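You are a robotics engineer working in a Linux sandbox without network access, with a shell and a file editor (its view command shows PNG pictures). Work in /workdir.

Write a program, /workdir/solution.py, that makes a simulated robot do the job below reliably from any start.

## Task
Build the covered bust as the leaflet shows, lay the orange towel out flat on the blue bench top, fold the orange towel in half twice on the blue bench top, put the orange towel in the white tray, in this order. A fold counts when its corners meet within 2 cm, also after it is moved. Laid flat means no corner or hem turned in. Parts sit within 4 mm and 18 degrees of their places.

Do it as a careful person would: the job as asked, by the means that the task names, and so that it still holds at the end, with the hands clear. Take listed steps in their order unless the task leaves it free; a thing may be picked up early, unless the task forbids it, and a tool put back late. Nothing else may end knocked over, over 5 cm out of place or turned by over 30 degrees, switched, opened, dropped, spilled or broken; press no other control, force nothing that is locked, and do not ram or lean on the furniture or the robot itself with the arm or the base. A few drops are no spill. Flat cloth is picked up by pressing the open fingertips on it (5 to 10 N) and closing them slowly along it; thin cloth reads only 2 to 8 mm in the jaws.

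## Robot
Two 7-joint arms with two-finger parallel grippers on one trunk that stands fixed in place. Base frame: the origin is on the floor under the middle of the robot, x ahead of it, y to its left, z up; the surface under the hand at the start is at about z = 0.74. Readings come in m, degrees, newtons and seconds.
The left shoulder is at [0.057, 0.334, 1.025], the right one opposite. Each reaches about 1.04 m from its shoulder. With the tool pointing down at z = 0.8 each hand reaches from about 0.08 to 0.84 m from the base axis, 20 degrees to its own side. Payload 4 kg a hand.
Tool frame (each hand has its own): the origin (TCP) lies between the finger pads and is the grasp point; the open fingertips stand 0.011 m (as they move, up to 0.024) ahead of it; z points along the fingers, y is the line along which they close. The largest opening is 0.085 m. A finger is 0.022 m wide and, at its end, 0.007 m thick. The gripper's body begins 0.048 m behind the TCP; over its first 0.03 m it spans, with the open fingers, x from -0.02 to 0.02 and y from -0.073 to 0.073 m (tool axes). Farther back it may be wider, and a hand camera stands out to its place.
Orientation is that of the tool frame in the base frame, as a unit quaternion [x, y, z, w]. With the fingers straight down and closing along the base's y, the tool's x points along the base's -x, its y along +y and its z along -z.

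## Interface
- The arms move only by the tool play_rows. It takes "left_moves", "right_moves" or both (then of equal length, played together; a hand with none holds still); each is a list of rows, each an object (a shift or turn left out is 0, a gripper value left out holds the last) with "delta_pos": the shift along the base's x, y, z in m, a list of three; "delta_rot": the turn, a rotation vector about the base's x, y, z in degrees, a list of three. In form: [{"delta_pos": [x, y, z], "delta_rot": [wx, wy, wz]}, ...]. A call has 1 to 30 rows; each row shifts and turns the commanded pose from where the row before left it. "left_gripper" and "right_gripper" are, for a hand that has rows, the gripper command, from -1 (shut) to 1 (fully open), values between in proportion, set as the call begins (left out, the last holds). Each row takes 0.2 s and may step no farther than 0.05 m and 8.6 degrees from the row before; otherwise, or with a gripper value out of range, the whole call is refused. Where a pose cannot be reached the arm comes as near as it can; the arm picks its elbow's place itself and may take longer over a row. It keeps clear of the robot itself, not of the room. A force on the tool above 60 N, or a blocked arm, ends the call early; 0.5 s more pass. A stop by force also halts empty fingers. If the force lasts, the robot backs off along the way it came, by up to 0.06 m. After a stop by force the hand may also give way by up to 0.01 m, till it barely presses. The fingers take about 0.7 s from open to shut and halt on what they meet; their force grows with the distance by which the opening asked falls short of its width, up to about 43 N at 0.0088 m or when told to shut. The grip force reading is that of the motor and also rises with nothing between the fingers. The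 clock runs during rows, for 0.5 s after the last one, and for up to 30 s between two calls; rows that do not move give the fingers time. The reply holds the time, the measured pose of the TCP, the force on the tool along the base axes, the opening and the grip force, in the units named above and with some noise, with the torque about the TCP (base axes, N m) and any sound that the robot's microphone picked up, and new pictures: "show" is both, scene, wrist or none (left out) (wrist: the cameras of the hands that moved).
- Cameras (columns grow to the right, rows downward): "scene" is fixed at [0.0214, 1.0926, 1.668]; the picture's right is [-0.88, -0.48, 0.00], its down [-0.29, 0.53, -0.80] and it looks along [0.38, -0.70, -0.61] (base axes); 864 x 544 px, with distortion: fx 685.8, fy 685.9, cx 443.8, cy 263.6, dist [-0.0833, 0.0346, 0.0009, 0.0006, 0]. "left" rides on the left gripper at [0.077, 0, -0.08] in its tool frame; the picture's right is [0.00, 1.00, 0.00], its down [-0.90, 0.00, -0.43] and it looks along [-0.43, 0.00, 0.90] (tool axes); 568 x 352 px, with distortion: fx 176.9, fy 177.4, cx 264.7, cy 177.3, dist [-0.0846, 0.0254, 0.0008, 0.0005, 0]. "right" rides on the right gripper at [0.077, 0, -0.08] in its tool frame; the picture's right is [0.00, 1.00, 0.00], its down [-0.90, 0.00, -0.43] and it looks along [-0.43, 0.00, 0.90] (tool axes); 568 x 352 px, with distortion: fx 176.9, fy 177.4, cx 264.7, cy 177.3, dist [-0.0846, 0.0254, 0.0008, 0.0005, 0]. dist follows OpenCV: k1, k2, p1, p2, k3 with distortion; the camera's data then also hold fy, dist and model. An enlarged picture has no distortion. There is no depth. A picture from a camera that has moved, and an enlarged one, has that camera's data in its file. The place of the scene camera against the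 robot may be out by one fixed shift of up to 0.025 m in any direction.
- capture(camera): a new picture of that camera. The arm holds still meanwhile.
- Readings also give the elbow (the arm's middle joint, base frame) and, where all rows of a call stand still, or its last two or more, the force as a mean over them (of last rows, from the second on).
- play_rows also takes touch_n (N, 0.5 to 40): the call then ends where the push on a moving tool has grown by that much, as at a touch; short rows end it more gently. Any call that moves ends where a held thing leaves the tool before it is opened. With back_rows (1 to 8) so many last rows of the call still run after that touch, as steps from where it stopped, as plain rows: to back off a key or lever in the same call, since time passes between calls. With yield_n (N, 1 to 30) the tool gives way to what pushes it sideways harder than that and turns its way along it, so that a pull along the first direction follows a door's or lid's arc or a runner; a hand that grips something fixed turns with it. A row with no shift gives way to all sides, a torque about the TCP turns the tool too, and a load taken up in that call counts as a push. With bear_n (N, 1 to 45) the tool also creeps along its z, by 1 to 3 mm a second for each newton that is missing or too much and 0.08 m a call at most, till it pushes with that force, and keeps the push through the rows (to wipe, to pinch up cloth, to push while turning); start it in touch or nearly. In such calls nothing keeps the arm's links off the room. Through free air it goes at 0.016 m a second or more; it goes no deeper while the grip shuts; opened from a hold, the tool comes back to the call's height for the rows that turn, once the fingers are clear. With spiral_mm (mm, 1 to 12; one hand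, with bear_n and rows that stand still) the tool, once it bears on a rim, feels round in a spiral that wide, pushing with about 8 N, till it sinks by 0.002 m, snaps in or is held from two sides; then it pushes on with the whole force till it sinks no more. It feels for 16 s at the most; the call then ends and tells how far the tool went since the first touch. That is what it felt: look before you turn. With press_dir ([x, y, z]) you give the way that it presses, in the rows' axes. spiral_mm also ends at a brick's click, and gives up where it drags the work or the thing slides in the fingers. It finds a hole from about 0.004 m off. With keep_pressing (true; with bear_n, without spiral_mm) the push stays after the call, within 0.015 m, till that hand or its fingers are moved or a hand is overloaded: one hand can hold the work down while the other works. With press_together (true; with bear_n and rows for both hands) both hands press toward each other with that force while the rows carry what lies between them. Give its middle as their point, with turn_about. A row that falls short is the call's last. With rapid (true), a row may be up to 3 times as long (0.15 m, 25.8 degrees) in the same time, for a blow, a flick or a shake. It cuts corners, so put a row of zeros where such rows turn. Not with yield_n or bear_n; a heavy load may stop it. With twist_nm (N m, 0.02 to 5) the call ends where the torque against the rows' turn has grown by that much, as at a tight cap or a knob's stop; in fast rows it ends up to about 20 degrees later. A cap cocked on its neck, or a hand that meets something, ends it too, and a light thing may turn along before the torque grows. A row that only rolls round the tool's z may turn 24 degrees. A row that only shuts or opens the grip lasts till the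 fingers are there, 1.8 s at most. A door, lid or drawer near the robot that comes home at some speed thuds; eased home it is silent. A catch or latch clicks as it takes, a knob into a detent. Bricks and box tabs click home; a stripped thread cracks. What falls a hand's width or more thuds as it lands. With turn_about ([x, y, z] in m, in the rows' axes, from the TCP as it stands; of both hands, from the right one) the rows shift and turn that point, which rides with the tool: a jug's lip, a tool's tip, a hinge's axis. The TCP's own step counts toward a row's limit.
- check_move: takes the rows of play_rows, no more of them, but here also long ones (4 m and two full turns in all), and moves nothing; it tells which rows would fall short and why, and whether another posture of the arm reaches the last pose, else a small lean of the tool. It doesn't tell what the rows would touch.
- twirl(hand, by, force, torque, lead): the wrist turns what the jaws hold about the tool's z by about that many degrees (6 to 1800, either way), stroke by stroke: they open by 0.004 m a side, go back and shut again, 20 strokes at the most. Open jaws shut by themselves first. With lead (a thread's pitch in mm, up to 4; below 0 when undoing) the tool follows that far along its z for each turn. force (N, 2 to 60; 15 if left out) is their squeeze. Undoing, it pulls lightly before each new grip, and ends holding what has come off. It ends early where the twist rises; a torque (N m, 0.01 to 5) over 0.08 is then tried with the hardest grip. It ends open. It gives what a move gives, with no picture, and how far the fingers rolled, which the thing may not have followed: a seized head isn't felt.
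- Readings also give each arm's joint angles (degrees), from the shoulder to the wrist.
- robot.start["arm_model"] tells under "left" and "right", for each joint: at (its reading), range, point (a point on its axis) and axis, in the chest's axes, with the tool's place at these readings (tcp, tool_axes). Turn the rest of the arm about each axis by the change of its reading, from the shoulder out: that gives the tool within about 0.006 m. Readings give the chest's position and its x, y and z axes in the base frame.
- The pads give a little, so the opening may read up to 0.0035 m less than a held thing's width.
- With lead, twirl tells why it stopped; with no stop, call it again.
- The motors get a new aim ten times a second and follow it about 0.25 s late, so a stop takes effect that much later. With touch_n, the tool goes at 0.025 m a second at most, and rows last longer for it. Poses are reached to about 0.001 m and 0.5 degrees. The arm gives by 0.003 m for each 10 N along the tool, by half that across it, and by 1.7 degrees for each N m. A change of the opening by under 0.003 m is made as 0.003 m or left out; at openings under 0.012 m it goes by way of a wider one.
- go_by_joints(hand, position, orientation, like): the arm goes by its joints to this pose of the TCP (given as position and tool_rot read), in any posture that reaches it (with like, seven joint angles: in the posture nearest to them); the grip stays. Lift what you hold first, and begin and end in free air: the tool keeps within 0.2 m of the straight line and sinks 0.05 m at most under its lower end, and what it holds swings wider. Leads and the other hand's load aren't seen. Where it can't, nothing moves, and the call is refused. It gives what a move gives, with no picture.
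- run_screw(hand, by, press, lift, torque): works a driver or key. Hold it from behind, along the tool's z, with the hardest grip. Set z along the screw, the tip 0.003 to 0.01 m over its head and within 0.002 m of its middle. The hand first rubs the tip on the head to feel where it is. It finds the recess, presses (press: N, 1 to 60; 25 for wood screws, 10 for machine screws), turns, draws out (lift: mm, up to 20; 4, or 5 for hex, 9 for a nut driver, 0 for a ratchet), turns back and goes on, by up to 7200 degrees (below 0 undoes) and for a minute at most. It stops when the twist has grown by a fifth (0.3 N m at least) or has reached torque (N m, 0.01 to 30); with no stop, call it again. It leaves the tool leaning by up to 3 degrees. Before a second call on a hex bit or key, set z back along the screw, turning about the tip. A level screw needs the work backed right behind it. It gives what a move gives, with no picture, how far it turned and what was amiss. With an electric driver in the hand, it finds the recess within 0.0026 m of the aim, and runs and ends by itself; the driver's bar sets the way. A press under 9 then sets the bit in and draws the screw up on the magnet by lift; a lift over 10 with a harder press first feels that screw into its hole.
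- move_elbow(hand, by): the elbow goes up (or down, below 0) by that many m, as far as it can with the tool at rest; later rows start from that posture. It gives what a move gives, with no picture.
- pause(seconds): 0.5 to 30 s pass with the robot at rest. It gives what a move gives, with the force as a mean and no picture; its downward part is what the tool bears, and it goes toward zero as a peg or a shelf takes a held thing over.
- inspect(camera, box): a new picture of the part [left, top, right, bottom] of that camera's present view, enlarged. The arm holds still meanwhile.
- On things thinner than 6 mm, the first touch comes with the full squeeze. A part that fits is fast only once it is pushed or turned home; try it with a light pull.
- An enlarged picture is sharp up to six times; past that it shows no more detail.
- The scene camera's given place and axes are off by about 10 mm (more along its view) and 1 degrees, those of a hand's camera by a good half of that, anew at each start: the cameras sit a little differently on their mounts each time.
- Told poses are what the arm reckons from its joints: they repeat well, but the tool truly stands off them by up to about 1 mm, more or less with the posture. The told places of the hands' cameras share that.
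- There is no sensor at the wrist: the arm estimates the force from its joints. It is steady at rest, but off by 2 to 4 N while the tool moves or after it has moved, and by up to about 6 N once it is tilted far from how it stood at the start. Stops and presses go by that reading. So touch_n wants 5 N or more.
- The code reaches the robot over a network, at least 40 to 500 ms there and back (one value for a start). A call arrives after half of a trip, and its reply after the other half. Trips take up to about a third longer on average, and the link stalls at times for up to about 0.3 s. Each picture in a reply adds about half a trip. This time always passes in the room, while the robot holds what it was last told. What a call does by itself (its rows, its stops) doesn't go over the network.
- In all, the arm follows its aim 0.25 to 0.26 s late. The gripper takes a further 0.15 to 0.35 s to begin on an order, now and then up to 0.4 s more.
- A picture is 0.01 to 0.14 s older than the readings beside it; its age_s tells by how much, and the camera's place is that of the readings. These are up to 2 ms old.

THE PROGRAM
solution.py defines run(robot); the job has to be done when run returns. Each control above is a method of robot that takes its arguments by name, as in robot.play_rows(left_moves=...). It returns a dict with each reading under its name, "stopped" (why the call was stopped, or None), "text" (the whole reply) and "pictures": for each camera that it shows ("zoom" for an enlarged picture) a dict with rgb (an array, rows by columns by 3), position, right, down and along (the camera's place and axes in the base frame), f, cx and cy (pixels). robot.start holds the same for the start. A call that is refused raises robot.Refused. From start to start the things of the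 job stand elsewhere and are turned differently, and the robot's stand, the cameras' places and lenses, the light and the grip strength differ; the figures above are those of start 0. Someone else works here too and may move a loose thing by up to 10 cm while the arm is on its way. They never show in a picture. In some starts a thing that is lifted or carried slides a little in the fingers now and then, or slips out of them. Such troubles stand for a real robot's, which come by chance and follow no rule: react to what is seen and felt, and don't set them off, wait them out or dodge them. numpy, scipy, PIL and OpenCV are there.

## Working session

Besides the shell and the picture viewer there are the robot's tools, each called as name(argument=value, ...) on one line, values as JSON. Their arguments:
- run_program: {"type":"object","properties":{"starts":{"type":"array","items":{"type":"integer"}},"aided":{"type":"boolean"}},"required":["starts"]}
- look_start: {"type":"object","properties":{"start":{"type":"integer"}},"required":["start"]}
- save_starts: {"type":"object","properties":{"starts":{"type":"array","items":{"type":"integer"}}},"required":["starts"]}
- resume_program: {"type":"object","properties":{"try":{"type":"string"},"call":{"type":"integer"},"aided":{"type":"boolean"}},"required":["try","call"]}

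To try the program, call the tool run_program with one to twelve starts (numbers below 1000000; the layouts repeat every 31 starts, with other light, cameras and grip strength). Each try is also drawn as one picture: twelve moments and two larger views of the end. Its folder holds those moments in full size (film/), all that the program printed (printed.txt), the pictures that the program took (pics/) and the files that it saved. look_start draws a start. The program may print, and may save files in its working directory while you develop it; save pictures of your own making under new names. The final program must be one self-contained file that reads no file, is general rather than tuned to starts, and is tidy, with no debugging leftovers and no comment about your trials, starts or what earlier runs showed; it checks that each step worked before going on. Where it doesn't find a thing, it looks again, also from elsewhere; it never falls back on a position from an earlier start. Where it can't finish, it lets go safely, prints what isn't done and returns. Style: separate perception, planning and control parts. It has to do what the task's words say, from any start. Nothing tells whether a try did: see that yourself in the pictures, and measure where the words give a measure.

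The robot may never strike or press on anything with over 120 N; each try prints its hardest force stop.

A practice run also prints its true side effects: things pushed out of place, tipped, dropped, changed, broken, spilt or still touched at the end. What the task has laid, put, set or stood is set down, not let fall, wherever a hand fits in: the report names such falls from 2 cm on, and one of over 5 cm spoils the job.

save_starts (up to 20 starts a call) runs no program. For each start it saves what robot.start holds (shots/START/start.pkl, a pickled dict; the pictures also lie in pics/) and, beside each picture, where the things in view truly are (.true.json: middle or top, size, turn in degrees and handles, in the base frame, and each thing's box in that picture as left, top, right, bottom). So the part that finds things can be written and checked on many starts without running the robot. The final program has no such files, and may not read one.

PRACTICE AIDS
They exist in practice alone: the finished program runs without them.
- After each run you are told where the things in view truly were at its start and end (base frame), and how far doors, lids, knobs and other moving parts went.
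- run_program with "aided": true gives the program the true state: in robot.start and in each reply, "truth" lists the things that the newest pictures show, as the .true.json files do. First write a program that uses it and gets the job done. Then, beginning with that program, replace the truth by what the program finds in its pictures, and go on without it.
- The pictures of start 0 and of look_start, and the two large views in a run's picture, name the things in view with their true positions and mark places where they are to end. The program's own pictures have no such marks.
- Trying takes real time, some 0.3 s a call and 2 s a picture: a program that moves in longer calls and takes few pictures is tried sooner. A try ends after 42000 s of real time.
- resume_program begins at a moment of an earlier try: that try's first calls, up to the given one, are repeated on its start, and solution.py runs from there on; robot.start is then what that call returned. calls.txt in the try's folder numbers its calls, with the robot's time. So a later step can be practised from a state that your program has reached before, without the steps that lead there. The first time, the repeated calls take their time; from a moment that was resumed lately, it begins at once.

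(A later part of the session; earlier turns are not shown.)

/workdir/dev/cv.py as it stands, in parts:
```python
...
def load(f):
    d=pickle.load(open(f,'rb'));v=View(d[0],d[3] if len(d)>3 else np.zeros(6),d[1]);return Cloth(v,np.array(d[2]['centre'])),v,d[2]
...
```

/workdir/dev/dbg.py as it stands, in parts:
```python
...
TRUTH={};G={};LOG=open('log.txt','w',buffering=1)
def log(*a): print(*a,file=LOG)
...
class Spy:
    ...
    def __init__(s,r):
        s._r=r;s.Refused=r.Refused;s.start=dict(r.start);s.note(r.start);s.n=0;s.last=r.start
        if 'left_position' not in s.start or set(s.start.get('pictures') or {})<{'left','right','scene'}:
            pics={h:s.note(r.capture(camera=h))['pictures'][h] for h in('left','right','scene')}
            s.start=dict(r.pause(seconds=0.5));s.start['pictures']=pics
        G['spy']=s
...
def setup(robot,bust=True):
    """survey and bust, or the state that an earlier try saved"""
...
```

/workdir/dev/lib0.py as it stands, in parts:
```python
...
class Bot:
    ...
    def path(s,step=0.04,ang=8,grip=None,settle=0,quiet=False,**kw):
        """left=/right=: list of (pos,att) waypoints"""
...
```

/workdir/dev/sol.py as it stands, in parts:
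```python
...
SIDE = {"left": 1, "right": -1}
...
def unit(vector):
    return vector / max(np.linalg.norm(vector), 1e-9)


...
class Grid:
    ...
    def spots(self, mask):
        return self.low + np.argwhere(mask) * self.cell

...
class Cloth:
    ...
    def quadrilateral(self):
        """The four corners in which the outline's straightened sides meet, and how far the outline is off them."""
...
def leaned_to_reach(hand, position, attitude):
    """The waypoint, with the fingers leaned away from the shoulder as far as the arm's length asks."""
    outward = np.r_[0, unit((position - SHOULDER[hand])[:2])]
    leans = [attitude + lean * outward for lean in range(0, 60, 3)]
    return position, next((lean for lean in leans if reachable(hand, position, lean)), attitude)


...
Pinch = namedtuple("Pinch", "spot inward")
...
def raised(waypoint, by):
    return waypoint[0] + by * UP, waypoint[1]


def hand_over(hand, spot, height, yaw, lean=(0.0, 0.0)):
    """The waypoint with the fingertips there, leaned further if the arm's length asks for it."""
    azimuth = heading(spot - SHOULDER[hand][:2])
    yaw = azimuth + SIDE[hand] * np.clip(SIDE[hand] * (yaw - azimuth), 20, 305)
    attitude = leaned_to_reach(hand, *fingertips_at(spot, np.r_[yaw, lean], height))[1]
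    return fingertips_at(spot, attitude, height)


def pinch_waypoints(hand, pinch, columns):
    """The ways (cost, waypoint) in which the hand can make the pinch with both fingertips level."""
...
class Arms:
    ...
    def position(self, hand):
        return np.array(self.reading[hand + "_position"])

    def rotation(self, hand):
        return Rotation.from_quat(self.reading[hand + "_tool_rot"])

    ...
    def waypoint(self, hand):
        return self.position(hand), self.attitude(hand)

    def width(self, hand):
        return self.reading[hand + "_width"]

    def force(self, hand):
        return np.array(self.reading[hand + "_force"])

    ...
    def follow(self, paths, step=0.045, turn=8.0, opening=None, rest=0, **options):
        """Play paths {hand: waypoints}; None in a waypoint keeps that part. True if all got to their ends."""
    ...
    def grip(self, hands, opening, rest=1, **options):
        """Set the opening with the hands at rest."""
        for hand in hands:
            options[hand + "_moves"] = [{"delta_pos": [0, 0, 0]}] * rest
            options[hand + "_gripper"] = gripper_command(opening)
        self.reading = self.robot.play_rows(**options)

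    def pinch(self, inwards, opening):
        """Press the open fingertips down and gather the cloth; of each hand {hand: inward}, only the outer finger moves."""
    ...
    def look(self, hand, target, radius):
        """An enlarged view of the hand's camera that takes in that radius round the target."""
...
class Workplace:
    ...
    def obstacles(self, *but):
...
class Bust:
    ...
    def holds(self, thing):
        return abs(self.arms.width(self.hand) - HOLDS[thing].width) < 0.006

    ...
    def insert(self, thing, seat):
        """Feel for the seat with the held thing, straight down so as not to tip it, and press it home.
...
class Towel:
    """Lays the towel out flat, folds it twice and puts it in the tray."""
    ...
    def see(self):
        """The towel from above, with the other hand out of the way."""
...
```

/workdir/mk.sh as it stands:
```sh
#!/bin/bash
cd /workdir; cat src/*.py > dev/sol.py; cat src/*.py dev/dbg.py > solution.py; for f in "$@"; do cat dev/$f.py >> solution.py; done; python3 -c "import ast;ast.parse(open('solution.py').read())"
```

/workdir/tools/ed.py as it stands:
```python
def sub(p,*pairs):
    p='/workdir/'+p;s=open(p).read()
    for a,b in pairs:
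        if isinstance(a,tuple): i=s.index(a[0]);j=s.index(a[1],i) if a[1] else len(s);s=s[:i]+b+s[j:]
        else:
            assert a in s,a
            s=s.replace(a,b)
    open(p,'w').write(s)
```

```bash
cd /workdir; cat src/20_things.py; cat dev/cv.py; cat tools/tlog.sh; ls runs/023_start3; cat shots/0/pics/000_scene.true.json 2>/dev/null | head -60
```

```text
# ======================================================================================
# Perception: the bust's parts, the stand and the cover
# ======================================================================================
# A pose is [x, y, yaw]. A part's own frame has its origin at the hole in its foot and x toward the nose.


def placed(points, pose, level=0.0):
    """Points of a thing's own frame, with the thing at that pose and so high over the bench."""
    return turned(points, pose[2]) + at_height(pose, level)


class Hulls:
    """A solid made of convex pieces, each given by its corners."""

    def __init__(self, *pieces):
        self.balls = np.c_[np.vstack(pieces), np.zeros(sum(map(len, pieces)))]
        self.cuts = np.cumsum([len(piece) for piece in pieces])[:-1]

    def gaps(self, view, pixels, centres):
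        """How far the pixels' rays pass outside the solid whose corners stand at these centres."""
        gaps = []
        for piece in np.split(view.project(centres), self.cuts):
            corners = piece[cv2.convexHull(piece.astype(np.float32), returnPoints=False)[:, 0]]
            edges = np.roll(corners, -1, axis=0) - corners
            normals = edges[:, ::-1] * [1, -1] / np.linalg.norm(edges, axis=1, keepdims=True)
            gaps.append((pixels @ normals.T - (corners * normals).sum(axis=1)).max(axis=1))
        return np.min(gaps, axis=0) * view.pixel_size(centres.mean(axis=0))

    def surface(self):
        shares = np.array([(a, b, 20 - a - b) for a in range(21) for b in range(21 - a)]) / 20
        points = np.vstack([shares @ piece[face] for piece in np.split(self.balls[:, :3], self.cuts)
                            for face in ConvexHull(piece).simplices])
        return points[np.unique(np.round(points / 0.0025), axis=0, return_index=True)[1]]


class Balls:
    """A solid made of overlapping balls, given as x, y, z and radius in millimetres."""

    def __init__(self, balls):
        self.balls = np.array(balls) / 1000

    def gaps(self, view, pixels, centres):
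        """How far the pixels' rays pass outside the solid whose balls stand at these centres."""
        offsets = centres - view.origin
        across = (offsets ** 2).sum(axis=1) - (view.rays(pixels) @ offsets.T) ** 2
        return (np.sqrt(np.maximum(across, 0)) - self.balls[:, 3]).min(axis=1)

    def surface(self):
        ways = Rotation.random(150, random_state=0).apply(UP)
        points = (self.balls[:, None, :3] + self.balls[:, None, 3:] * ways).reshape(-1, 3)
        depth = (self.balls[:, 3] - np.linalg.norm(points[:, None] - self.balls[:, :3], axis=2)).max(axis=1)
        return np.maximum(points[depth < 0.0003], [-1, -1, 0])


def block(half, low, high):
    return [[x, y, z] for x in (-half, half) for y in (-half, half) for z in (low, high)]


def rings(*sizes):
    """Corners of a round solid with these (radius, height) pairs."""
    return np.array([[*(radius * direction(angle)), height] for radius, height in sizes for angle in range(0, 360, 10)])


def mirrored(height, half):
    """Corners of a level section that is alike on both sides, from those of one side in millimetres."""
    return [[x / 1000, side * y / 1000, height] for x, y in half for side in (1, -1)]


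# height: of the face that the next thing sits on; period: the turn after which it looks the same (0: any)
Thing = namedtuple("Thing", "name material backdrop solid height period tolerance")
STAND = Thing("stand", "black", "clear", Hulls(rings((0.0668, 0), (0.0668, 0.013))), 0.020, 0, 0.003)
COVER = Thing("cover", "tint", "bench", Hulls(rings((0.059, 0), (0.0625, 0.148))), 0.15, 0, 0.003)
PLINTH = Thing("plinth", "wood", "clear", Hulls(block(0.023, 0, 0.022), block(0.003, 0.022, 0.042)), 0.022, 90, 0.0015)
NECK = Thing("neck", "stone", "clear", Hulls(
    np.vstack([mirrored(0, [(24.7, 0), (20.1, 9.3), (14.3, 17.8), (-6.2, 17.7), (-17.8, 12.6), (-18.7, 0)]),
               mirrored(0.024, [(23.0, 9.3), (7.0, 18.4), (-12.0, 11.0)]),
               mirrored(0.048, [(32.6, 0), (26.4, 8.3), (20.0, 13.8), (12.0, 16.2), (4.0, 14.0), (-4.4, 9.5)])]),
    np.add(block(0.003, 0.048, 0.064), [0.0137, 0, 0])), 0.048, 360, 0.0016)
HEAD = Thing("head", "stone", "clear", Balls([
    [0.6, -2.5, 17.1, 16.4], [8.6, 0.5, 12.8, 18.6], [44.1, 0.1, 11.1, 10.3], [-2.9, -12.0, 39.3, 7.8],
    [-3.8, 11.2, 47.2, 6.7], [30.4, 0.1, 12.3, 12.0], [-4.9, -11.2, 53.4, 5.1], [-2.4, 11.5, 36.0, 8.0],
    [-0.4, 2.9, 14.9, 15.7], [-5.7, 11.3, 59.0, 4.1], [14.4, -0.6, 18.3, 16.1], [-2.1, -11.3, 31.9, 8.4],
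    [-0.9, -0.1, 13.8, 17.9], [53.4, 0.1, 15.8, 5.0], [5.2, 12.2, 6.8, 8.0], [5.7, -10.7, 8.2, 9.3],
    [4.3, -0.8, 30.5, 6.7], [38.5, -1.0, 9.0, 10.0], [39.2, 0.1, 13.0, 10.0], [-2.5, 12.1, 29.0, 7.9],
    [-5.5, -11.5, 60.6, 2.7], [-4.0, -12.0, 46.8, 6.6], [14.6, -7.4, 8.3, 9.6], [-1.3, -0.1, 11.7, 17.5],
    [-5.0, 3.1, 3.0, 9.9], [23.6, -0.2, 14.1, 12.9]]), 0.065, 360, 0.0013)
PARTS = (PLINTH, NECK, HEAD)


def mask_of(view, thing, least=5):
    mask = view.shows(thing.material, least)
    if thing.name in ("plinth", "neck"):
        mask = mask | view.shows("brass", 3)
    return cv2.morphologyEx(mask, cv2.MORPH_CLOSE, disc(5))


def contours_of(mask):
    return cv2.findContours(mask, cv2.RETR_EXTERNAL, cv2.CHAIN_APPROX_NONE)[0]


def outlines(view, thing, share=0.3):
    """For each patch of the thing's material: its contour, and the part of it that borders on the bench."""
    by_bench = cv2.dilate(view.shows(thing.backdrop), disc(11))
    by_bench[[0, -1]] = by_bench[:, [0, -1]] = 0
    for contour in contours_of(mask_of(view, thing)):
        free = by_bench[contour[:, 0, 1], contour[:, 0, 0]] > 0
        if free.sum() > 60 and free.mean() > share:
            yield contour, contour[free, 0][::1 + free.sum() // 150].astype(float)


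def fit_pose(view, pixels, thing, guess, level):
    """The pose near the guess at which the thing's outline passes through the pixels, and how far off it is."""
    def gaps(pose):
        return thing.solid.gaps(view, pixels, placed(thing.solid.balls[:, :3], pose, level))

    scale = np.array([0.001, 0.001, 3.0 if thing.period else 0.0])
    fit = least_squares(lambda step: gaps(guess + step * scale) / 0.001, np.zeros(3), loss="soft_l1", max_nfev=25)
    return guess + fit.x * scale, float(np.percentile(np.abs(fit.fun), 75)) * 0.001


def silhouette(view, thing, pose, level=0.0, margin=0.0):
    """Mask, at a third of the view's size, of where the thing would show, less that margin."""
    rows, columns = np.mgrid[:view.rgb.shape[0]:3, :view.rgb.shape[1]:3]
    pixels = np.c_[columns.ravel(), rows.ravel()].astype(float)
    return thing.solid.gaps(view, pixels, placed(thing.solid.balls[:, :3], pose, level)).reshape(rows.shape) < -margin


def gone(view, thing, pose, level=0.0):
    """Whether bare bench shows where the thing should be."""
    inside = silhouette(view, thing, pose, level, 0.003)
    bare = view.shows("bench", 9)[::3, ::3] & (view.tone[::3, ::3, 2] > -0.6)
    debug(f'bare {thing.name} {(bare & inside).sum() / max(inside.sum(), 1):.2f}')
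    return (bare & inside).sum() > 0.2 * inside.sum()


def sightings(view, thing, level):
    """Each pose at which the view shows the thing standing upright, with a weight for how well."""
    middle = thing.solid.balls[:, :3].mean(axis=0)
    breadth = np.ptp(thing.solid.balls[:, 1]) + 2 * np.median(thing.solid.balls[:, 3])
    for contour, pixels in outlines(view, thing):
        spot = view.on_level(contour[:, 0].mean(axis=0), level + middle[2])
        size = np.sqrt(cv2.contourArea(contour)) * view.pixel_size(at_height(spot, level + middle[2]))
        if not 0.5 < size / breadth < 2.5:
            continue
        guesses = [np.r_[spot - turned(middle, yaw)[:2], yaw] for yaw in range(0, max(thing.period, 1), 45)]
        pose, misfit = min((fit_pose(view, pixels, thing, guess, level) for guess in guesses), key=lambda fit: fit[1])
        inside = silhouette(view, thing, pose, level)
        patch = cv2.fillPoly(np.zeros(view.rgb.shape[:2], np.uint8), [contour if thing.period else cv2.convexHull(contour)], 1)
        overlap = (inside & patch[::3, ::3]).sum() / max((inside | patch[::3, ::3]).sum(), 1)
        if misfit < thing.tolerance and overlap > 0.72:
            yield pose, overlap ** 4 * len(pixels) / len(contour) ** 0.5 / (misfit + 0.0003)


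def find(views, thing, level=0.0, taken=()):
    """The pose of the upright thing that the views best agree on, or None. Other things stand at the taken poses."""
    seen = [(pose, weight) for view in views for pose, weight in sightings(view, thing, level)
            if all(np.linalg.norm(pose[:2] - other[:2]) > 0.03 for other in taken)]
    if not seen:
        return None
    poses, weights = np.array([pose for pose, _ in seen]), np.array([weight for _, weight in seen])
    close = np.linalg.norm(poses[:, None, :2] - poses[None, :, :2], axis=2) < 0.015
    return poses[np.argmax(close @ weights + weights)]


def find_fallen(views, thing, spot):
    """Rotation and shift of a part that lies about there in any way, from views of several sides; or None."""
    balls, sights, rays = thing.solid.balls, [], []
    for view in views:
        aim = tuple(view.project(at_height(spot, 0.02)))
        contour = max(contours_of(mask_of(view, thing, 11)), key=lambda c: cv2.pointPolygonTest(c, aim, True), default=None)
        if contour is not None and 0.025 < np.sqrt(cv2.contourArea(contour)) * view.pixel_size(at_height(spot, 0)) < 0.075:
            sights.append((view, contour[::1 + len(contour) // 60, 0].astype(float)))
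            rays.append(view.rays(contour[:, 0].mean(axis=0)))
    if len(sights) < 3:
        return None
    across = [np.eye(3) - np.outer(ray, ray) for ray in rays]
    centre = np.linalg.solve(sum(across), sum(a @ view.origin for a, (view, _) in zip(across, sights)))
    middle = np.median(thing.solid.surface(), axis=0)

    def gaps(state):
        centres = Rotation.from_rotvec(state[:3]).apply(balls[:, :3] - middle) + centre + 0.03 * state[3:]
        return np.concatenate([thing.solid.gaps(view, pixels, centres) for view, pixels in sights]) / 0.001

    guesses = np.c_[Rotation.random(700, random_state=0).as_rotvec(), np.zeros((700, 3))]
    guesses = sorted(guesses, key=lambda guess: np.abs(gaps(guess)).mean())[:20]
    fit = min((least_squares(gaps, guess, loss="soft_l1", max_nfev=25) for guess in guesses), key=lambda fit: fit.cost)
    if np.percentile(np.abs(fit.fun), 75) * 0.001 > 1.3 * thing.tolerance:
        return None
    rotation = Rotation.from_rotvec(fit.x[:3])
    return rotation, centre + 0.03 * fit.x[3:] - rotation.apply(middle)


def nose_heading(view, stand):
    """The heading of the stand's lettering, which runs from near its middle toward the nose; None if hidden."""
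    parts = cv2.dilate(view.shows("stone", 11) | view.shows("wood", 11), disc(9))
    spots = view.on_level(np.argwhere((view.tone[..., 2] > 0.55) & (parts == 0))[:, ::-1], STAND.height) - stand[:2]
    spots = spots[np.abs(np.linalg.norm(spots, axis=1) - 0.036) < 0.02]
    if len(spots) < 30:
        return None
    spots = spots[np.linalg.norm(spots - np.median(spots, axis=0), axis=1) < 0.026]
    spread, axes = np.linalg.eigh(np.cov(spots.T))
    if not (spread[0] < 0.004 ** 2 and spread[1] > 0.008 ** 2):
        return None
    return heading(axes[:, 1] * np.sign(axes[:, 1] @ spots.mean(axis=0)))


def find_peg(view, near, height):
    """The middle of the brass peg's top that stands about there and so high, or None."""
    pixels = np.argwhere(view.shows("brass", 3))[:, ::-1]
    spots = view.on_level(pixels, height)
    close = np.linalg.norm(spots - near[:2], axis=1) < 0.009
    if close.sum() < 20:
        return None
    light = view.tone[pixels[close, 1], pixels[close, 0], 2]
    return spots[close][light > np.percentile(light, 90) - 0.35].mean(axis=0)


"""offline: corner detector on saved top views. usage: cv.py cols scale pkl..."""
import sys,pickle;sys.path.insert(0,'/workdir/dev')
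from sol import *
def render(C,v,T,tag,half=0.25):
    c=(C.outline.min(0)+C.outline.max(0))/2;g=Grid(c-half,c+half,0.001)
    im=np.ascontiguousarray(g.draw(v,v.rgb,0.002)[::-1,::-1]);px=lambda k:(int((c[1]+half-k[1])*1000),int((c[0]+half-k[0])*1000))
    for i,k in enumerate(T['own_corners']): cv2.circle(im,px(k),4,(0,255,0),1)
    for k in C.corners:
        if k.score>0.08:
            for j in(0,1): cv2.line(im,px(k.tip),px(k.tip+0.03*k.hems[j]),(255,255,255) if j==k.striped else(0,255,255),1)
            cv2.putText(im,f'{k.score:.2f}',px(k.tip),0,0.6,(255,255,0),2)
    cv2.putText(im,f"{tag} {T['lies_open']} {C.area/.1045:.2f} {'' if C.whole else 'CUT'} {'FLAT' if C.lies_flat() else ''}",(5,20),0,0.6,(255,255,0),1)
    return im
def load(f):
    d=pickle.load(open(f,'rb'));v=View(d[0],d[3] if len(d)>3 else np.zeros(6),d[1]);return Cloth(v,np.array(d[2]['centre'])),v,d[2]
if __name__=='__main__':
    ims=[render(*load(f),f.split('/')[-2][4:].replace('start','s')+f[-6:-4].rjust(3)) for f in sys.argv[3:]];n=int(sys.argv[1])
    ims+=[ims[0]*0]*(-len(ims)%n);im=np.vstack([np.hstack(ims[i:i+n]) for i in range(0,len(ims),n)])
    cv2.imwrite('/workdir/view/a.png',cv2.resize(im,None,fx=float(sys.argv[2]),fy=float(sys.argv[2]),interpolation=cv2.INTER_AREA)[...,::-1])
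#!/bin/bash
# towel part of the logs: tlog.sh RUN starts...
r=$1;shift;for s in "$@"; do echo "== $s"; f=/workdir/runs/${r}_start$s/log.txt; (grep -q "BUST DONE" $f && sed -n '/BUST DONE/,$p' $f || cat $f) | sed 's/| w .*//; s/array//g; s/np.float64//g; s/  */ /g; s/-0\. /0 /g; s/whole True //' | sed "${KEEP:+;}$([ -z "$KEEP" ] && echo 's/ \[\[0.*\]\] open/ open/')" | grep -v "pairs \[\]\| site " | cut -c1-${W:-170}; done
calls.txt
film
film.png
log.txt
pics
printed.txt
solution.py
state.pkl
top01.pkl
top02.pkl
top03.pkl
top04.pkl
{"time_s": 0.0, "things": [{"name": "walnut plinth", "centre": [0.505, 0.332, 0.761], "size": [0.046, 0.046, 0.042], "yaw": -121.0, "tilt": 0, "foot_top_z": [0.74, 0.782], "box": [392, 345, 426, 377]}, {"name": "grey bust neck", "centre": [0.436, 0.429, 0.772], "size": [0.052, 0.038, 0.064], "yaw": 59.0, "tilt": 0, "foot_top_z": [0.74, 0.804], "box": [399, 386, 428, 426]}, {"name": "grey bust head", "centre": [0.427, 0.18, 0.773], "size": [0.077, 0.041, 0.065], "yaw": -22.0, "tilt": 0, "foot_top_z": [0.74, 0.805], "box": [467, 295, 499, 338]}, {"name": "clear dust cover", "centre": [0.668, 0.507, 0.825], "size": [0.129, 0.129, 0.17], "yaw": 28.0, "tilt": 0, "foot_top_z": [0.74, 0.91], "box": [228, 308, 316, 422]}, {"name": "orange towel", "centre": [0.556, -0.039, 0.758], "corners": [[0.645, 0.035, 0.761], [0.541, 0.066, 0.746], [0.465, -0.155, 0.741], [0.613, -0.136, 0.756]], "top_z": 0.792, "own_corners": [[0.532, 0.002, 0.741], [0.645, 0.035, 0.761], [0.614, -0.051, 0.775], [0.482, -0.156, 0.741]], "lies_open": 0.3, "box": [424, 213, 533, 278]}, {"name": "blue bench top", "top": [0.72, 0.0, 0.74], "size": [1.28, 0.7], "yaw": -90.0}, {"name": "white tray", "top": [0.56, -0.37, 0.744], "size": [0.216, 0.266], "yaw": -90.0}, {"name": "bust stand",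 "centre": [0.665, 0.29, 0.757], "size": [0.136, 0.136, 0.034], "yaw": -90.0, "tilt": 0, "foot_top_z": [0.74, 0.774], "box": [315, 295, 385, 347]}, {"name": "white tray", "centre": [0.56, -0.37, 0.755], "size": [0.23, 0.28, 0.03], "yaw": -90.0, "tilt": 0, "foot_top_z": [0.74, 0.77], "box": [465, 146, 596, 220]}]}
```

```bash
cd /workdir; KEEP=1 W=230 tools/tlog.sh 023 3; python3 dev/cv.py 2 1 runs/023_start3/top04.pkl $(ls runs/023_start5/top*.pkl | tail -1); tail -30 runs/023_start3/calls.txt | cut -c1-200; ls runs/023_start3/film runs/023_start3/pics | tail -20
```

```text
== 3
#143 BUST DONE
#148 t221 VIEW1 [[0.524, -0.119, 0.741], [0.623, -0.063, 0.752], [0.652, -0.154, 0.789], [0.509, -0.29, 0.741]] open 0.34 top 0.793 area 0.33 misfit 28 sides [120.7 227.7 183.3 226.7]
#148 t221 pairs [(0.29, [520, -251, 638, -221])] 
#158 t234 pinched [('right', ([-217.3, 0 , 0. ]), 0.0027, ([0.4, 0.1, 1.8]))] 
#162 t250 trailed right True 0.0027 
#166 t257 VIEW2 [[0.398, -0.005, 0.741], [0.459, 0.075, 0.743], [0.677, -0.164, 0.741], [0.481, -0.353, 0.741]] open 0.73 top 0.767 area 0.72 whole False misfit 20 sides [172.1 385.6 263.1 326.7]
#168 t259 VIEW3 [[0.398, -0.005, 0.741], [0.459, 0.075, 0.743], [0.677, -0.164, 0.741], [0.481, -0.353, 0.741]] open 0.73 top 0.767 area 0.72 misfit 19 sides [171.9 383.7 262.5 326.9]
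#168 t259 pairs [(0.79, [438, 43, 642, -181]), (0.56, [639, -151, 469, -320]), (0.29, [438, 43, 519, -73])] 
#177 t274 pinched [('left', ([126.9, 0 , 0. ]), 0.0027, ([ 0.5, -0.9, 2.1])), ('right', ([-37.8, 0. , 0 ]), 0.0024, ([0.9, 0. , 2.1]))] 
#185 t286 stretched 0.351 [1.8 0.9 0.9 1.5 1.4 5.8] [0.0027, 0.0024] 
#187 t294 laid inward [-1. 0.] outward [1 0] True 
#191 t303 VIEW4 [[0.411, 0.064, 0.742], [0.655, 0.05, 0.741], [0.645, -0.316, 0.741], [0.404, -0.309, 0.742]] open 0.95 top 0.758 area 0.94 misfit 9 sides [374.7 262.9 368.4 263.2]
FLAT
162 250.1 s play_rows
163 251.3 s play_rows
164 253.9 s play_rows
165 256.9 s play_rows
166 257.0 s inspect
167 258.6 s play_rows
168 258.7 s inspect
169 259.0 s check_move
170 264.0 s play_rows
171 264.1 s inspect
172 266.3 s play_rows
173 267.9 s play_rows
174 270.0 s play_rows
175 271.0 s play_rows
176 272.0 s play_rows
177 273.5 s play_rows
178 278.1 s play_rows
179 279.3 s play_rows
180 280.5 s play_rows
181 281.7 s play_rows
182 282.9 s play_rows
183 284.1 s play_rows
184 285.3 s play_rows
185 286.5 s play_rows
186 293.1 s play_rows
187 294.5 s play_rows
188 295.8 s play_rows
189 298.6 s play_rows
190 302.7 s play_rows
191 302.8 s inspect
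153_zoom.json
153_zoom.png
155_zoom.json
155_zoom.png
161_zoom.json
161_zoom.png
170_zoom.json
170_zoom.png
175_zoom.json
175_zoom.png
180_zoom.json
180_zoom.png
196_zoom.json
196_zoom.png
198_zoom.json
198_zoom.png
202_zoom.json
202_zoom.png
224_zoom.json
224_zoom.png
```

View /workdir/view/a.png

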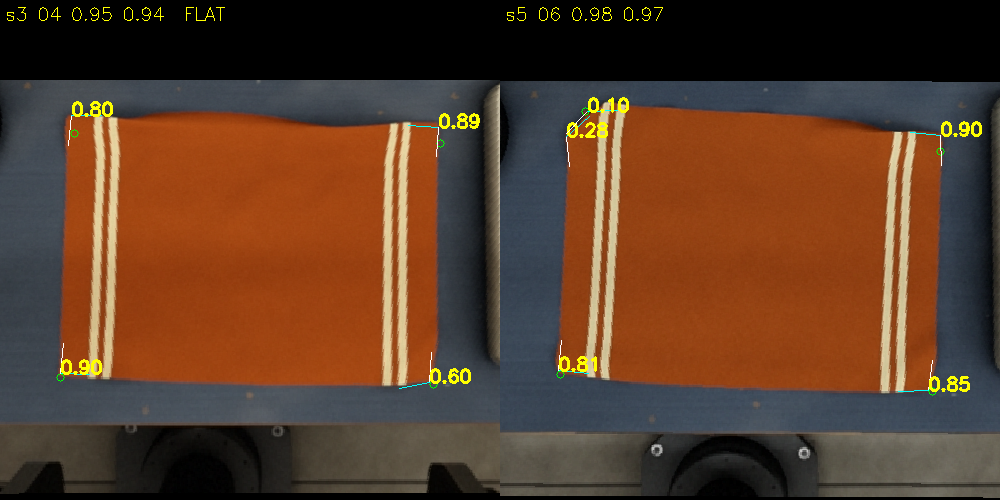

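```bash
cd /workdir; grep -n "def scene" -A14 dev/tl.py; grep -n "def wrist" -A8 dev/tl.py; grep -n "def save" -A8 dev/tl.py; cat tools/mont.py; head -3 runs/023_start3/calls.txt; python3 - <<'E'
import json
t=json.load(open('/workdir/shots/3/pics/000_scene.true.json'))
for x in t['things']: print(x['name'],x.get('centre',x.get('top')))
E
```

```text
29:def scene(A,tag='',p=None,r=110):
30-    S=A.robot;p=np.r_[(A.position('left')+A.position('right'))[:2]/2,0.85] if p is None else p;L=S.start['pictures']['scene'];x=p-L['position']
31-    u=np.array([x@L['right'],x@L['down']])/(x@L['along'])*L['f']+[L['cx'],L['cy']]
32-    im=S.inspect(camera='scene',box=[int(max(u[0]-r,0)),int(max(u[1]-r,0)),int(min(u[0]+r,864)),int(min(u[1]+r,544))])['pictures']['zoom']['rgb']
33-    save(cv2.resize(np.ascontiguousarray(im[:,160:704]),(420,420)),tag)
34-def wrist(A,h,tag,r=0.05):
35-    v=A.look(h,A.position(h)+A.rotation(h).apply([0,0,0.02]),r);save(cv2.resize(v.rgb[:,108:460],(420,420)),tag)
36-def tip(xy,a,height=0.0):
37-    """TCP such that the fingertips' lowest edge is at xy on the bench"""
38-    z=tool_rotation(a).apply(UP);return at_height(xy,height)-z*0.0238+0.011*np.linalg.norm(z[:2])*UP
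39-def can_both(A,paths):
40-    rows,_=A._rows(paths,0.1,30)
41-    try: return 'short' not in A.robot.check_move(**{h+'_moves':r for h,r in rows.items()})['text']
42-    except A.robot.Refused as e: log('refused',e);return False
43-def pinch_ways(h,spot,inward):
34:def wrist(A,h,tag,r=0.05):
35-    v=A.look(h,A.position(h)+A.rotation(h).apply([0,0,0.02]),r);save(cv2.resize(v.rgb[:,108:460],(420,420)),tag)
36-def tip(xy,a,height=0.0):
37-    """TCP such that the fingertips' lowest edge is at xy on the bench"""
38-    z=tool_rotation(a).apply(UP);return at_height(xy,height)-z*0.0238+0.011*np.linalg.norm(z[:2])*UP
39-def can_both(A,paths):
40-    rows,_=A._rows(paths,0.1,30)
41-    try: return 'short' not in A.robot.check_move(**{h+'_moves':r for h,r in rows.items()})['text']
42-    except A.robot.Refused as e: log('refused',e);return False
15:def save(im,tag):
16-    im=np.ascontiguousarray(im);cv2.putText(im,tag,(5,34),0,0.6,(255,255,0),1)
17-    _n[0]+=1;cv2.imwrite(f'top{_n[0]:02d}.png',im[...,::-1])
18-def top(A,c,tag,h='right',half=0.21):
19-    c=np.array(c[:2]);o='left' if h=='right' else 'right'
20-    goal=best_viewpoint(h,at_height(c,0),np.r_[0,0,0.42],SIDE[h]*90,NOCOL)
21-    A.follow({x:[(np.r_[A.position(x)[:2],max(A.position(x)[2],0.95)],None),HOME[o] if x==o else goal] for x in SIDE},opening=0.085,rest=1)
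22-    v=A.look(h,at_height(c,0),half);g=Grid(c-half,c+half,0.001)
23-    im=np.ascontiguousarray(g.draw(v,v.rgb,0.002)[::-1,::-1]);m=g.draw(v,cloth_mask(v),0.002)
import sys,glob
from PIL import Image, ImageDraw
def mont(fs,cols,out='/workdir/view/a.png',crop=None,scale=1.0):
    ims=[Image.open(f).convert('RGB') if isinstance(f,str) else Image.fromarray(f) for f in fs]
    if crop: ims=[i.crop(crop) for i in ims]
    if scale!=1: ims=[i.resize((int(i.width*scale),int(i.height*scale)),Image.LANCZOS) for i in ims]
    w=max(i.width for i in ims);h=max(i.height for i in ims)
    im=Image.new('RGB',(w*cols,h*((len(ims)+cols-1)//cols)))
    for k,i in enumerate(ims):
        if isinstance(fs[k],str): ImageDraw.Draw(i).text((3,3),fs[k].split('/')[-1][:-4],fill=(0,255,0))
        im.paste(i,(w*(k%cols),h*(k//cols)))
    im.save(out)
if __name__=='__main__':
    mont(sys.argv[3:],int(sys.argv[1]),scale=float(sys.argv[2]))
1 1.6 s play_rows
2 7.5 s go_by_joints
3 11.8 s go_by_joints
walnut plinth [0.504, 0.395, 0.761]
grey bust neck [0.469, 0.294, 0.772]
grey bust head [0.494, 0.187, 0.773]
clear dust cover [0.636, 0.362, 0.825]
orange towel [0.568, -0.152, 0.757]
blue bench top [0.72, -0.1, 0.74]
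white tray [0.56, -0.47, 0.744]
bust stand [0.665, 0.19, 0.757]
white tray [0.56, -0.47, 0.755]
leaflet [0.859, -0.215, 0.873]
```

```bash
cd /workdir; cp runs/023_start3/state.pkl dev/state.pkl; cat > dev/x.py <<'E'

_n=[0]
def save(im,tag):
    im=np.ascontiguousarray(im);cv2.putText(im,tag,(5,20),0,0.55,(255,255,0),1)
    _n[0]+=1;cv2.imwrite(f'x{_n[0]:02d}.png',im[...,::-1])
def tc():
    t=TRUTH['orange towel'];return f"{np.round(1000*(np.array(t['own_corners'])-[0,0,.74])).astype(int).tolist()} open {t['lies_open']} top {1000*(t['top_z']-.74):.0f}"
def scene(A,tag='',p=None,r=45,h='left'):
    S=A.robot;p=A.position(h)+A.rotation(h).apply([0,0,0.02]) if p is None else p;L=S.start['pictures']['scene'];x=p-L['position']
    u=np.array([x@L['right'],x@L['down']])/(x@L['along'])*L['f']+[L['cx'],L['cy']]
    im=S.inspect(camera='scene',box=[int(max(u[0]-r,0)),int(max(u[1]-r,0)),int(min(u[0]+r,864)),int(min(u[1]+r,544))])['pictures']['zoom']['rgb']
    save(cv2.resize(np.ascontiguousarray(im[:,160:704]),(330,330),interpolation=cv2.INTER_AREA),tag);log(f'#{S.n} {tag} {tc()} w {A.width("left")*1000:.1f} {A.width("right")*1000:.1f}')
def wrist(A,h,tag,r=0.04):
    v=A.look(h,A.position(h)+A.rotation(h).apply([0,0,0.02]),r);save(cv2.resize(v.rgb[:,108:460],(330,330)),tag);log(f'#{A.robot.n} {tag} {tc()} w {A.width("left")*1000:.1f} {A.width("right")*1000:.1f}')
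def lr(spots):
    s=sorted(spots,key=lambda p:-p[1]);return dict(zip(SIDE,s))
def drag(A,spots,shifts,force=5,rows=8):
    w={h:hand_over(h,spots[h],0,SIDE[h]*90) for h in spots}
    A.follow({h:[leaned_to_reach(h,*raised(w[h],0.1)),raised(w[h],0.03)] for h in w},opening=0.012)
    A.follow({h:[raised(w[h],0.006)] for h in w},step=0.012)
    A.grip(spots,0.012,rest=4,bear_n=force,press_dir=[0,0,-1])
    A.reading=A.robot.play_rows(**{h+'_moves':[{'delta_pos':[*(np.array(shifts[h])/rows).tolist(),0]}]*rows for h in spots},bear_n=force,press_dir=[0,0,-1])
    log('dragged',[(1000*(A.position(h)-w[h][0]),A.force(h)) for h in w])
    A.follow({h:[raised(A.waypoint(h),0.05)] for h in w},step=0.02)
def corners(T):
    c=T.see();q,_=c.quadrilateral();o=q[np.argsort(q[:,0])];return c,lr(o[:2]),lr(o[2:])
E
cat > dev/e1.py <<'E'
def run(robot):
    S,A,P=setup(robot);T=Towel(P)
    c,N,F=corners(T)
    drag(A,{h:N[h]+[0.014,-SIDE[h]*0.014] for h in SIDE},{h:[-0.035,SIDE[h]*0.004] for h in SIDE})
    c,N,F=corners(T);log(tc())
    drag(A,{h:F[h]+[-0.014,-SIDE[h]*0.014] for h in SIDE},{h:[0.025,SIDE[h]*0.004] for h in SIDE})
    c,N,F=corners(T);log(tc())
    d=0.028;holds={}
    for h in SIDE:
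        inw=unit(F[h]-N[h]);p=Pinch(N[h]+d*inw+[0,-SIDE[h]*0.012],inw)
        holds[h]=(p,min(pinch_waypoints(h,p,P.obstacles()),key=lambda o:o[0]+abs(abs(o[1][1][0])-90))[1])
    paths={}
    for h,(p,(pos,att)) in holds.items(): paths[h]=[raised((pos-np.r_[p.inward,0]*(d+0.003)/2,att),by) for by in(0.12,0.04,0.007)]
    A.follow({h:paths[h][:2] for h in SIDE},opening=d+0.003);A.follow({h:paths[h][2:] for h in SIDE},step=0.014)
    A.pinch({h:holds[h][0].inward for h in SIDE},d+0.003);scene(A,'pinched');wrist(A,'left','pinched')
    ends={h:F[h]-d*holds[h][0].inward+[0,-SIDE[h]*0.012] for h in SIDE}
    def arc(h,a):
        s,e=holds[h][0].spot,ends[h];R=np.linalg.norm(e-s)/2
        return hand_over(h,(s+e)/2-(e-s)/2*np.cos(np.radians(a)),max(0.85*R*np.sin(np.radians(a)),0.008),holds[h][1][1][0])
    A.follow({h:[arc(h,a) for a in(20,40,60,90)] for h in SIDE},step=0.015);scene(A,'top',r=70)
    A.follow({h:[arc(h,a) for a in(120,140,160,180)] for h in SIDE},step=0.015);scene(A,'end');wrist(A,'left','end');wrist(A,'right','end R')
    A.follow({h:[(A.position(h)+[0.015,0,0],None)] for h in SIDE},step=0.008,opening=0.03,rest=2);scene(A,'open');wrist(A,'left','open');wrist(A,'right','open R')
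    A.follow({h:[(A.position(h)+[0.04,0,-0.003],None)] for h in SIDE},step=0.008);scene(A,'stroked');wrist(A,'left','stroked');wrist(A,'right','stroked R')
    A.follow({h:[raised(A.waypoint(h),0.05)] for h in SIDE});T.see();log(tc())
E
./mk.sh x e1
```

```text
(no output)
```

resume_program(try="runs/023_start3", call=191, aided=true)

```text
start 3: the program crashed; ended at 303 s after 0 calls; force stops 0; side effects: none; picture: runs/024_start3/film.png
truly, at the start (base frame, m): walnut plinth middle [0.504, 0.395, 0.761], turned -114.0 degrees; grey bust neck middle [0.469, 0.294, 0.772], turned 137.0 degrees; grey bust head middle [0.494, 0.187, 0.773], turned 116.0 degrees; clear dust cover middle [0.636, 0.362, 0.825], turned -97.0 degrees; orange towel middle [0.568, -0.152, 0.757], its own corners [[0.524, -0.119, 0.741], [0.623, -0.063, 0.752], [0.652, -0.154, 0.789], [0.509, -0.29, 0.741]], 34% lying open; blue bench top top [0.72, -0.1, 0.74], turned -90.0 degrees; white tray top [0.56, -0.47, 0.744], turned -90.0 degrees; bust stand middle [0.665, 0.19, 0.757], turned -90.0 degrees; white tray middle [0.56, -0.47, 0.755], turned -90.0 degrees; leaflet middle [0.859, -0.215, 0.873], turned -96.0 degrees
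truly, at the end (base frame, m): walnut plinth middle [0.665, 0.168, 0.781], turned -90.0 degrees; grey bust neck middle [0.664, 0.174, 0.814], turned -90.0 degrees; grey bust head middle [0.664, 0.2, 0.863], turned -90.0 degrees; clear dust cover middle [0.666, 0.19, 0.839], turned -97.0 degrees; orange towel middle [0.54, -0.127, 0.742], its own corners [[0.411, 0.064, 0.742], [0.655, 0.05, 0.741], [0.645, -0.316, 0.741], [0.404, -0.309, 0.742]], 95% lying open; blue bench top top [0.72, -0.1, 0.74], turned -90.0 degrees; white tray top [0.56, -0.476, 0.744], turned -89.0 degrees
Traceback (most recent call last):
  File "solution.py", line 1739, in run
    S,A,P=setup(robot);T=Towel(P)
          ~~~~~^^^^^^^
  File "solution.py", line 1704, in setup
    S=Spy(robot);A=G['arms']=Arms(S);P=Workplace(A)
                             ~~~~^^^
  File "solution.py", line 1043, in __init__
    self.lens = {hand: robot.start["pictures"][hand] for hand in SIDE}
                       ~~~~~~~~~~~~~~~~~~~~~~~^^^^^^
KeyError: 'left'
```

```bash
cd /workdir; python3 - <<'E'
import sys;sys.path.insert(0,'tools')
from ed import sub
sub('dev/dbg.py',("set(s.start.get('pictures') or {})<{'left','right','scene'}","not {'left','right','scene'}<=set(s.start.get('pictures') or {})"))
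E
./mk.sh x e1
```

```text
(no output)
```

resume_program(try="runs/023_start3", call=191, aided=true)

```text
start 3: the program ran to its end; ended at 365 s after 48 calls; force stops 0; side effects: none; picture: runs/025_start3/film.png
truly, at the start (base frame, m): walnut plinth middle [0.504, 0.395, 0.761], turned -114.0 degrees; grey bust neck middle [0.469, 0.294, 0.772], turned 137.0 degrees; grey bust head middle [0.494, 0.187, 0.773], turned 116.0 degrees; clear dust cover middle [0.636, 0.362, 0.825], turned -97.0 degrees; orange towel middle [0.568, -0.152, 0.757], its own corners [[0.524, -0.119, 0.741], [0.623, -0.063, 0.752], [0.652, -0.154, 0.789], [0.509, -0.29, 0.741]], 34% lying open; blue bench top top [0.72, -0.1, 0.74], turned -90.0 degrees; white tray top [0.56, -0.47, 0.744], turned -90.0 degrees; bust stand middle [0.665, 0.19, 0.757], turned -90.0 degrees; white tray middle [0.56, -0.47, 0.755], turned -90.0 degrees; leaflet middle [0.859, -0.215, 0.873], turned -96.0 degrees
truly, at the end (base frame, m): walnut plinth middle [0.665, 0.168, 0.781], turned -90.0 degrees; grey bust neck middle [0.664, 0.174, 0.814], turned -90.0 degrees; grey bust head middle [0.664, 0.2, 0.863], turned -90.0 degrees; clear dust cover middle [0.666, 0.19, 0.839], turned -97.0 degrees; orange towel middle [0.574, -0.155, 0.744], its own corners [[0.396, -0.043, 0.744], [0.644, 0.049, 0.741], [0.717, -0.316, 0.741], [0.634, -0.317, 0.764]], 69% lying open; blue bench top top [0.72, -0.1, 0.74], turned -90.0 degrees; white tray top [0.56, -0.476, 0.744], turned -89.0 degrees
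```

```bash
cd /workdir; sed 's/| w .*//' runs/025_start3/log.txt | cut -c1-220; python3 tools/mont.py 4 0.9 runs/025_start3/x*.png; cp view/a.png view/b.png; python3 dev/cv.py 4 0.6 runs/025_start3/top*.pkl
```

```text
#0 t303 site Site(front=np.float64(0.365), middle=np.float64(-0.12999999999999984)) 
#2 t306 VIEW1 [[0.411, 0.064, 0.742], [0.655, 0.05, 0.741], [0.645, -0.316, 0.741], [0.404, -0.309, 0.742]] open 0.95 top 0.758 area 0.94 whole True misfit 8 sides [374.8 261.6 368.8 262.4]
dragged [(array([-34.3,   2.6,   2.4]), array([ 1.1, -1.3,  4.3])), (array([-33.7,  -3. ,   2. ]), array([2.7, 0.6, 5. ]))]
#9 t320 VIEW2 [[0.377, 0.066, 0.741], [0.652, 0.054, 0.741], [0.644, -0.318, 0.741], [0.369, -0.31, 0.742]] open 1.0 top 0.746 area 0.99 whole True misfit 4 sides [375.1 273.2 373.4 274.4]
[[377, 66, 1], [652, 54, 1], [644, -318, 1], [369, -310, 2]] open 1.0 top 6
dragged [(array([24.2,  2.5,  2.8]), array([-2.1, -0.6,  3.3])), (array([24.1, -4. ,  2.2]), array([-2. , -1. ,  4.6]))]
#16 t334 VIEW3 [[0.397, 0.062, 0.741], [0.673, 0.056, 0.741], [0.669, -0.32, 0.741], [0.393, -0.312, 0.742]] open 1.0 top 0.746 area 0.99 whole True misfit 4 sides [373.2 275.1 375.9 274.1]
[[397, 62, 1], [673, 56, 1], [669, -320, 1], [393, -312, 2]] open 1.0 top 6
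#24 pinched [[427, 58, 0], [668, 57, 1], [669, -319, 1], [421, -304, 6]] open 0.93 top 13 w 0.0 1.5
#25 pinched [[427, 58, 0], [668, 57, 1], [669, -319, 1], [421, -304, 6]] open 0.93 top 13 w 0.0 1.5
#27 top [[385, 11, 5], [656, 56, 1], [689, -318, 1], [530, -308, 94]] open 0.82 top 94 w 0.0 1.5
#29 end [[396, -42, 4], [644, 49, 1], [716, -316, 1], [639, -310, 12]] open 0.69 top 23 w 0.0 1.5
#30 end [[396, -42, 4], [644, 49, 1], [716, -316, 1], [639, -310, 12]] open 0.69 top 23 w 0.0 1.5
#31 end R [[396, -42, 4], [644, 49, 1], [716, -316, 1], [639, -310, 12]] open 0.69 top 23 w 0.0 1.5
#33 open [[396, -43, 4], [644, 49, 1], [717, -316, 1], [646, -307, 13]] open 0.69 top 22 w 29.9 30.4
#34 open [[396, -43, 4], [644, 49, 1], [717, -316, 1], [646, -307, 12]] open 0.69 top 21 w 29.9 30.4
#35 open R [[396, -43, 4], [644, 49, 1], [717, -316, 1], [646, -307, 12]] open 0.69 top 21 w 29.9 30.4
#37 stroked [[396, -43, 4], [644, 49, 1], [717, -316, 1], [633, -317, 24]] open 0.69 top 24 w 29.9 30.4
#38 stroked [[396, -43, 4], [644, 49, 1], [717, -316, 1], [633, -317, 24]] open 0.69 top 24 w 29.9 30.4
#39 stroked R [[396, -43, 4], [644, 49, 1], [717, -316, 1], [633, -317, 24]] open 0.69 top 24 w 29.9 30.4
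#42 t363 VIEW4 [[0.396, -0.043, 0.744], [0.644, 0.049, 0.741], [0.717, -0.316, 0.741], [0.634, -0.317, 0.764]] open 0.69 top 0.764 area 0.67 whole False misfit 27 sides [246.5 382.4 133.4 373.7]
#44 t364 VIEW5 [[0.396, -0.043, 0.744], [0.644, 0.049, 0.741], [0.717, -0.316, 0.741], [0.634, -0.317, 0.764]] open 0.69 top 0.764 area 0.67 whole True misfit 29 sides [248.8 385.4 129.6 372.9]
[[396, -43, 4], [644, 49, 1], [717, -316, 1], [634, -317, 24]] open 0.69 top 24
```

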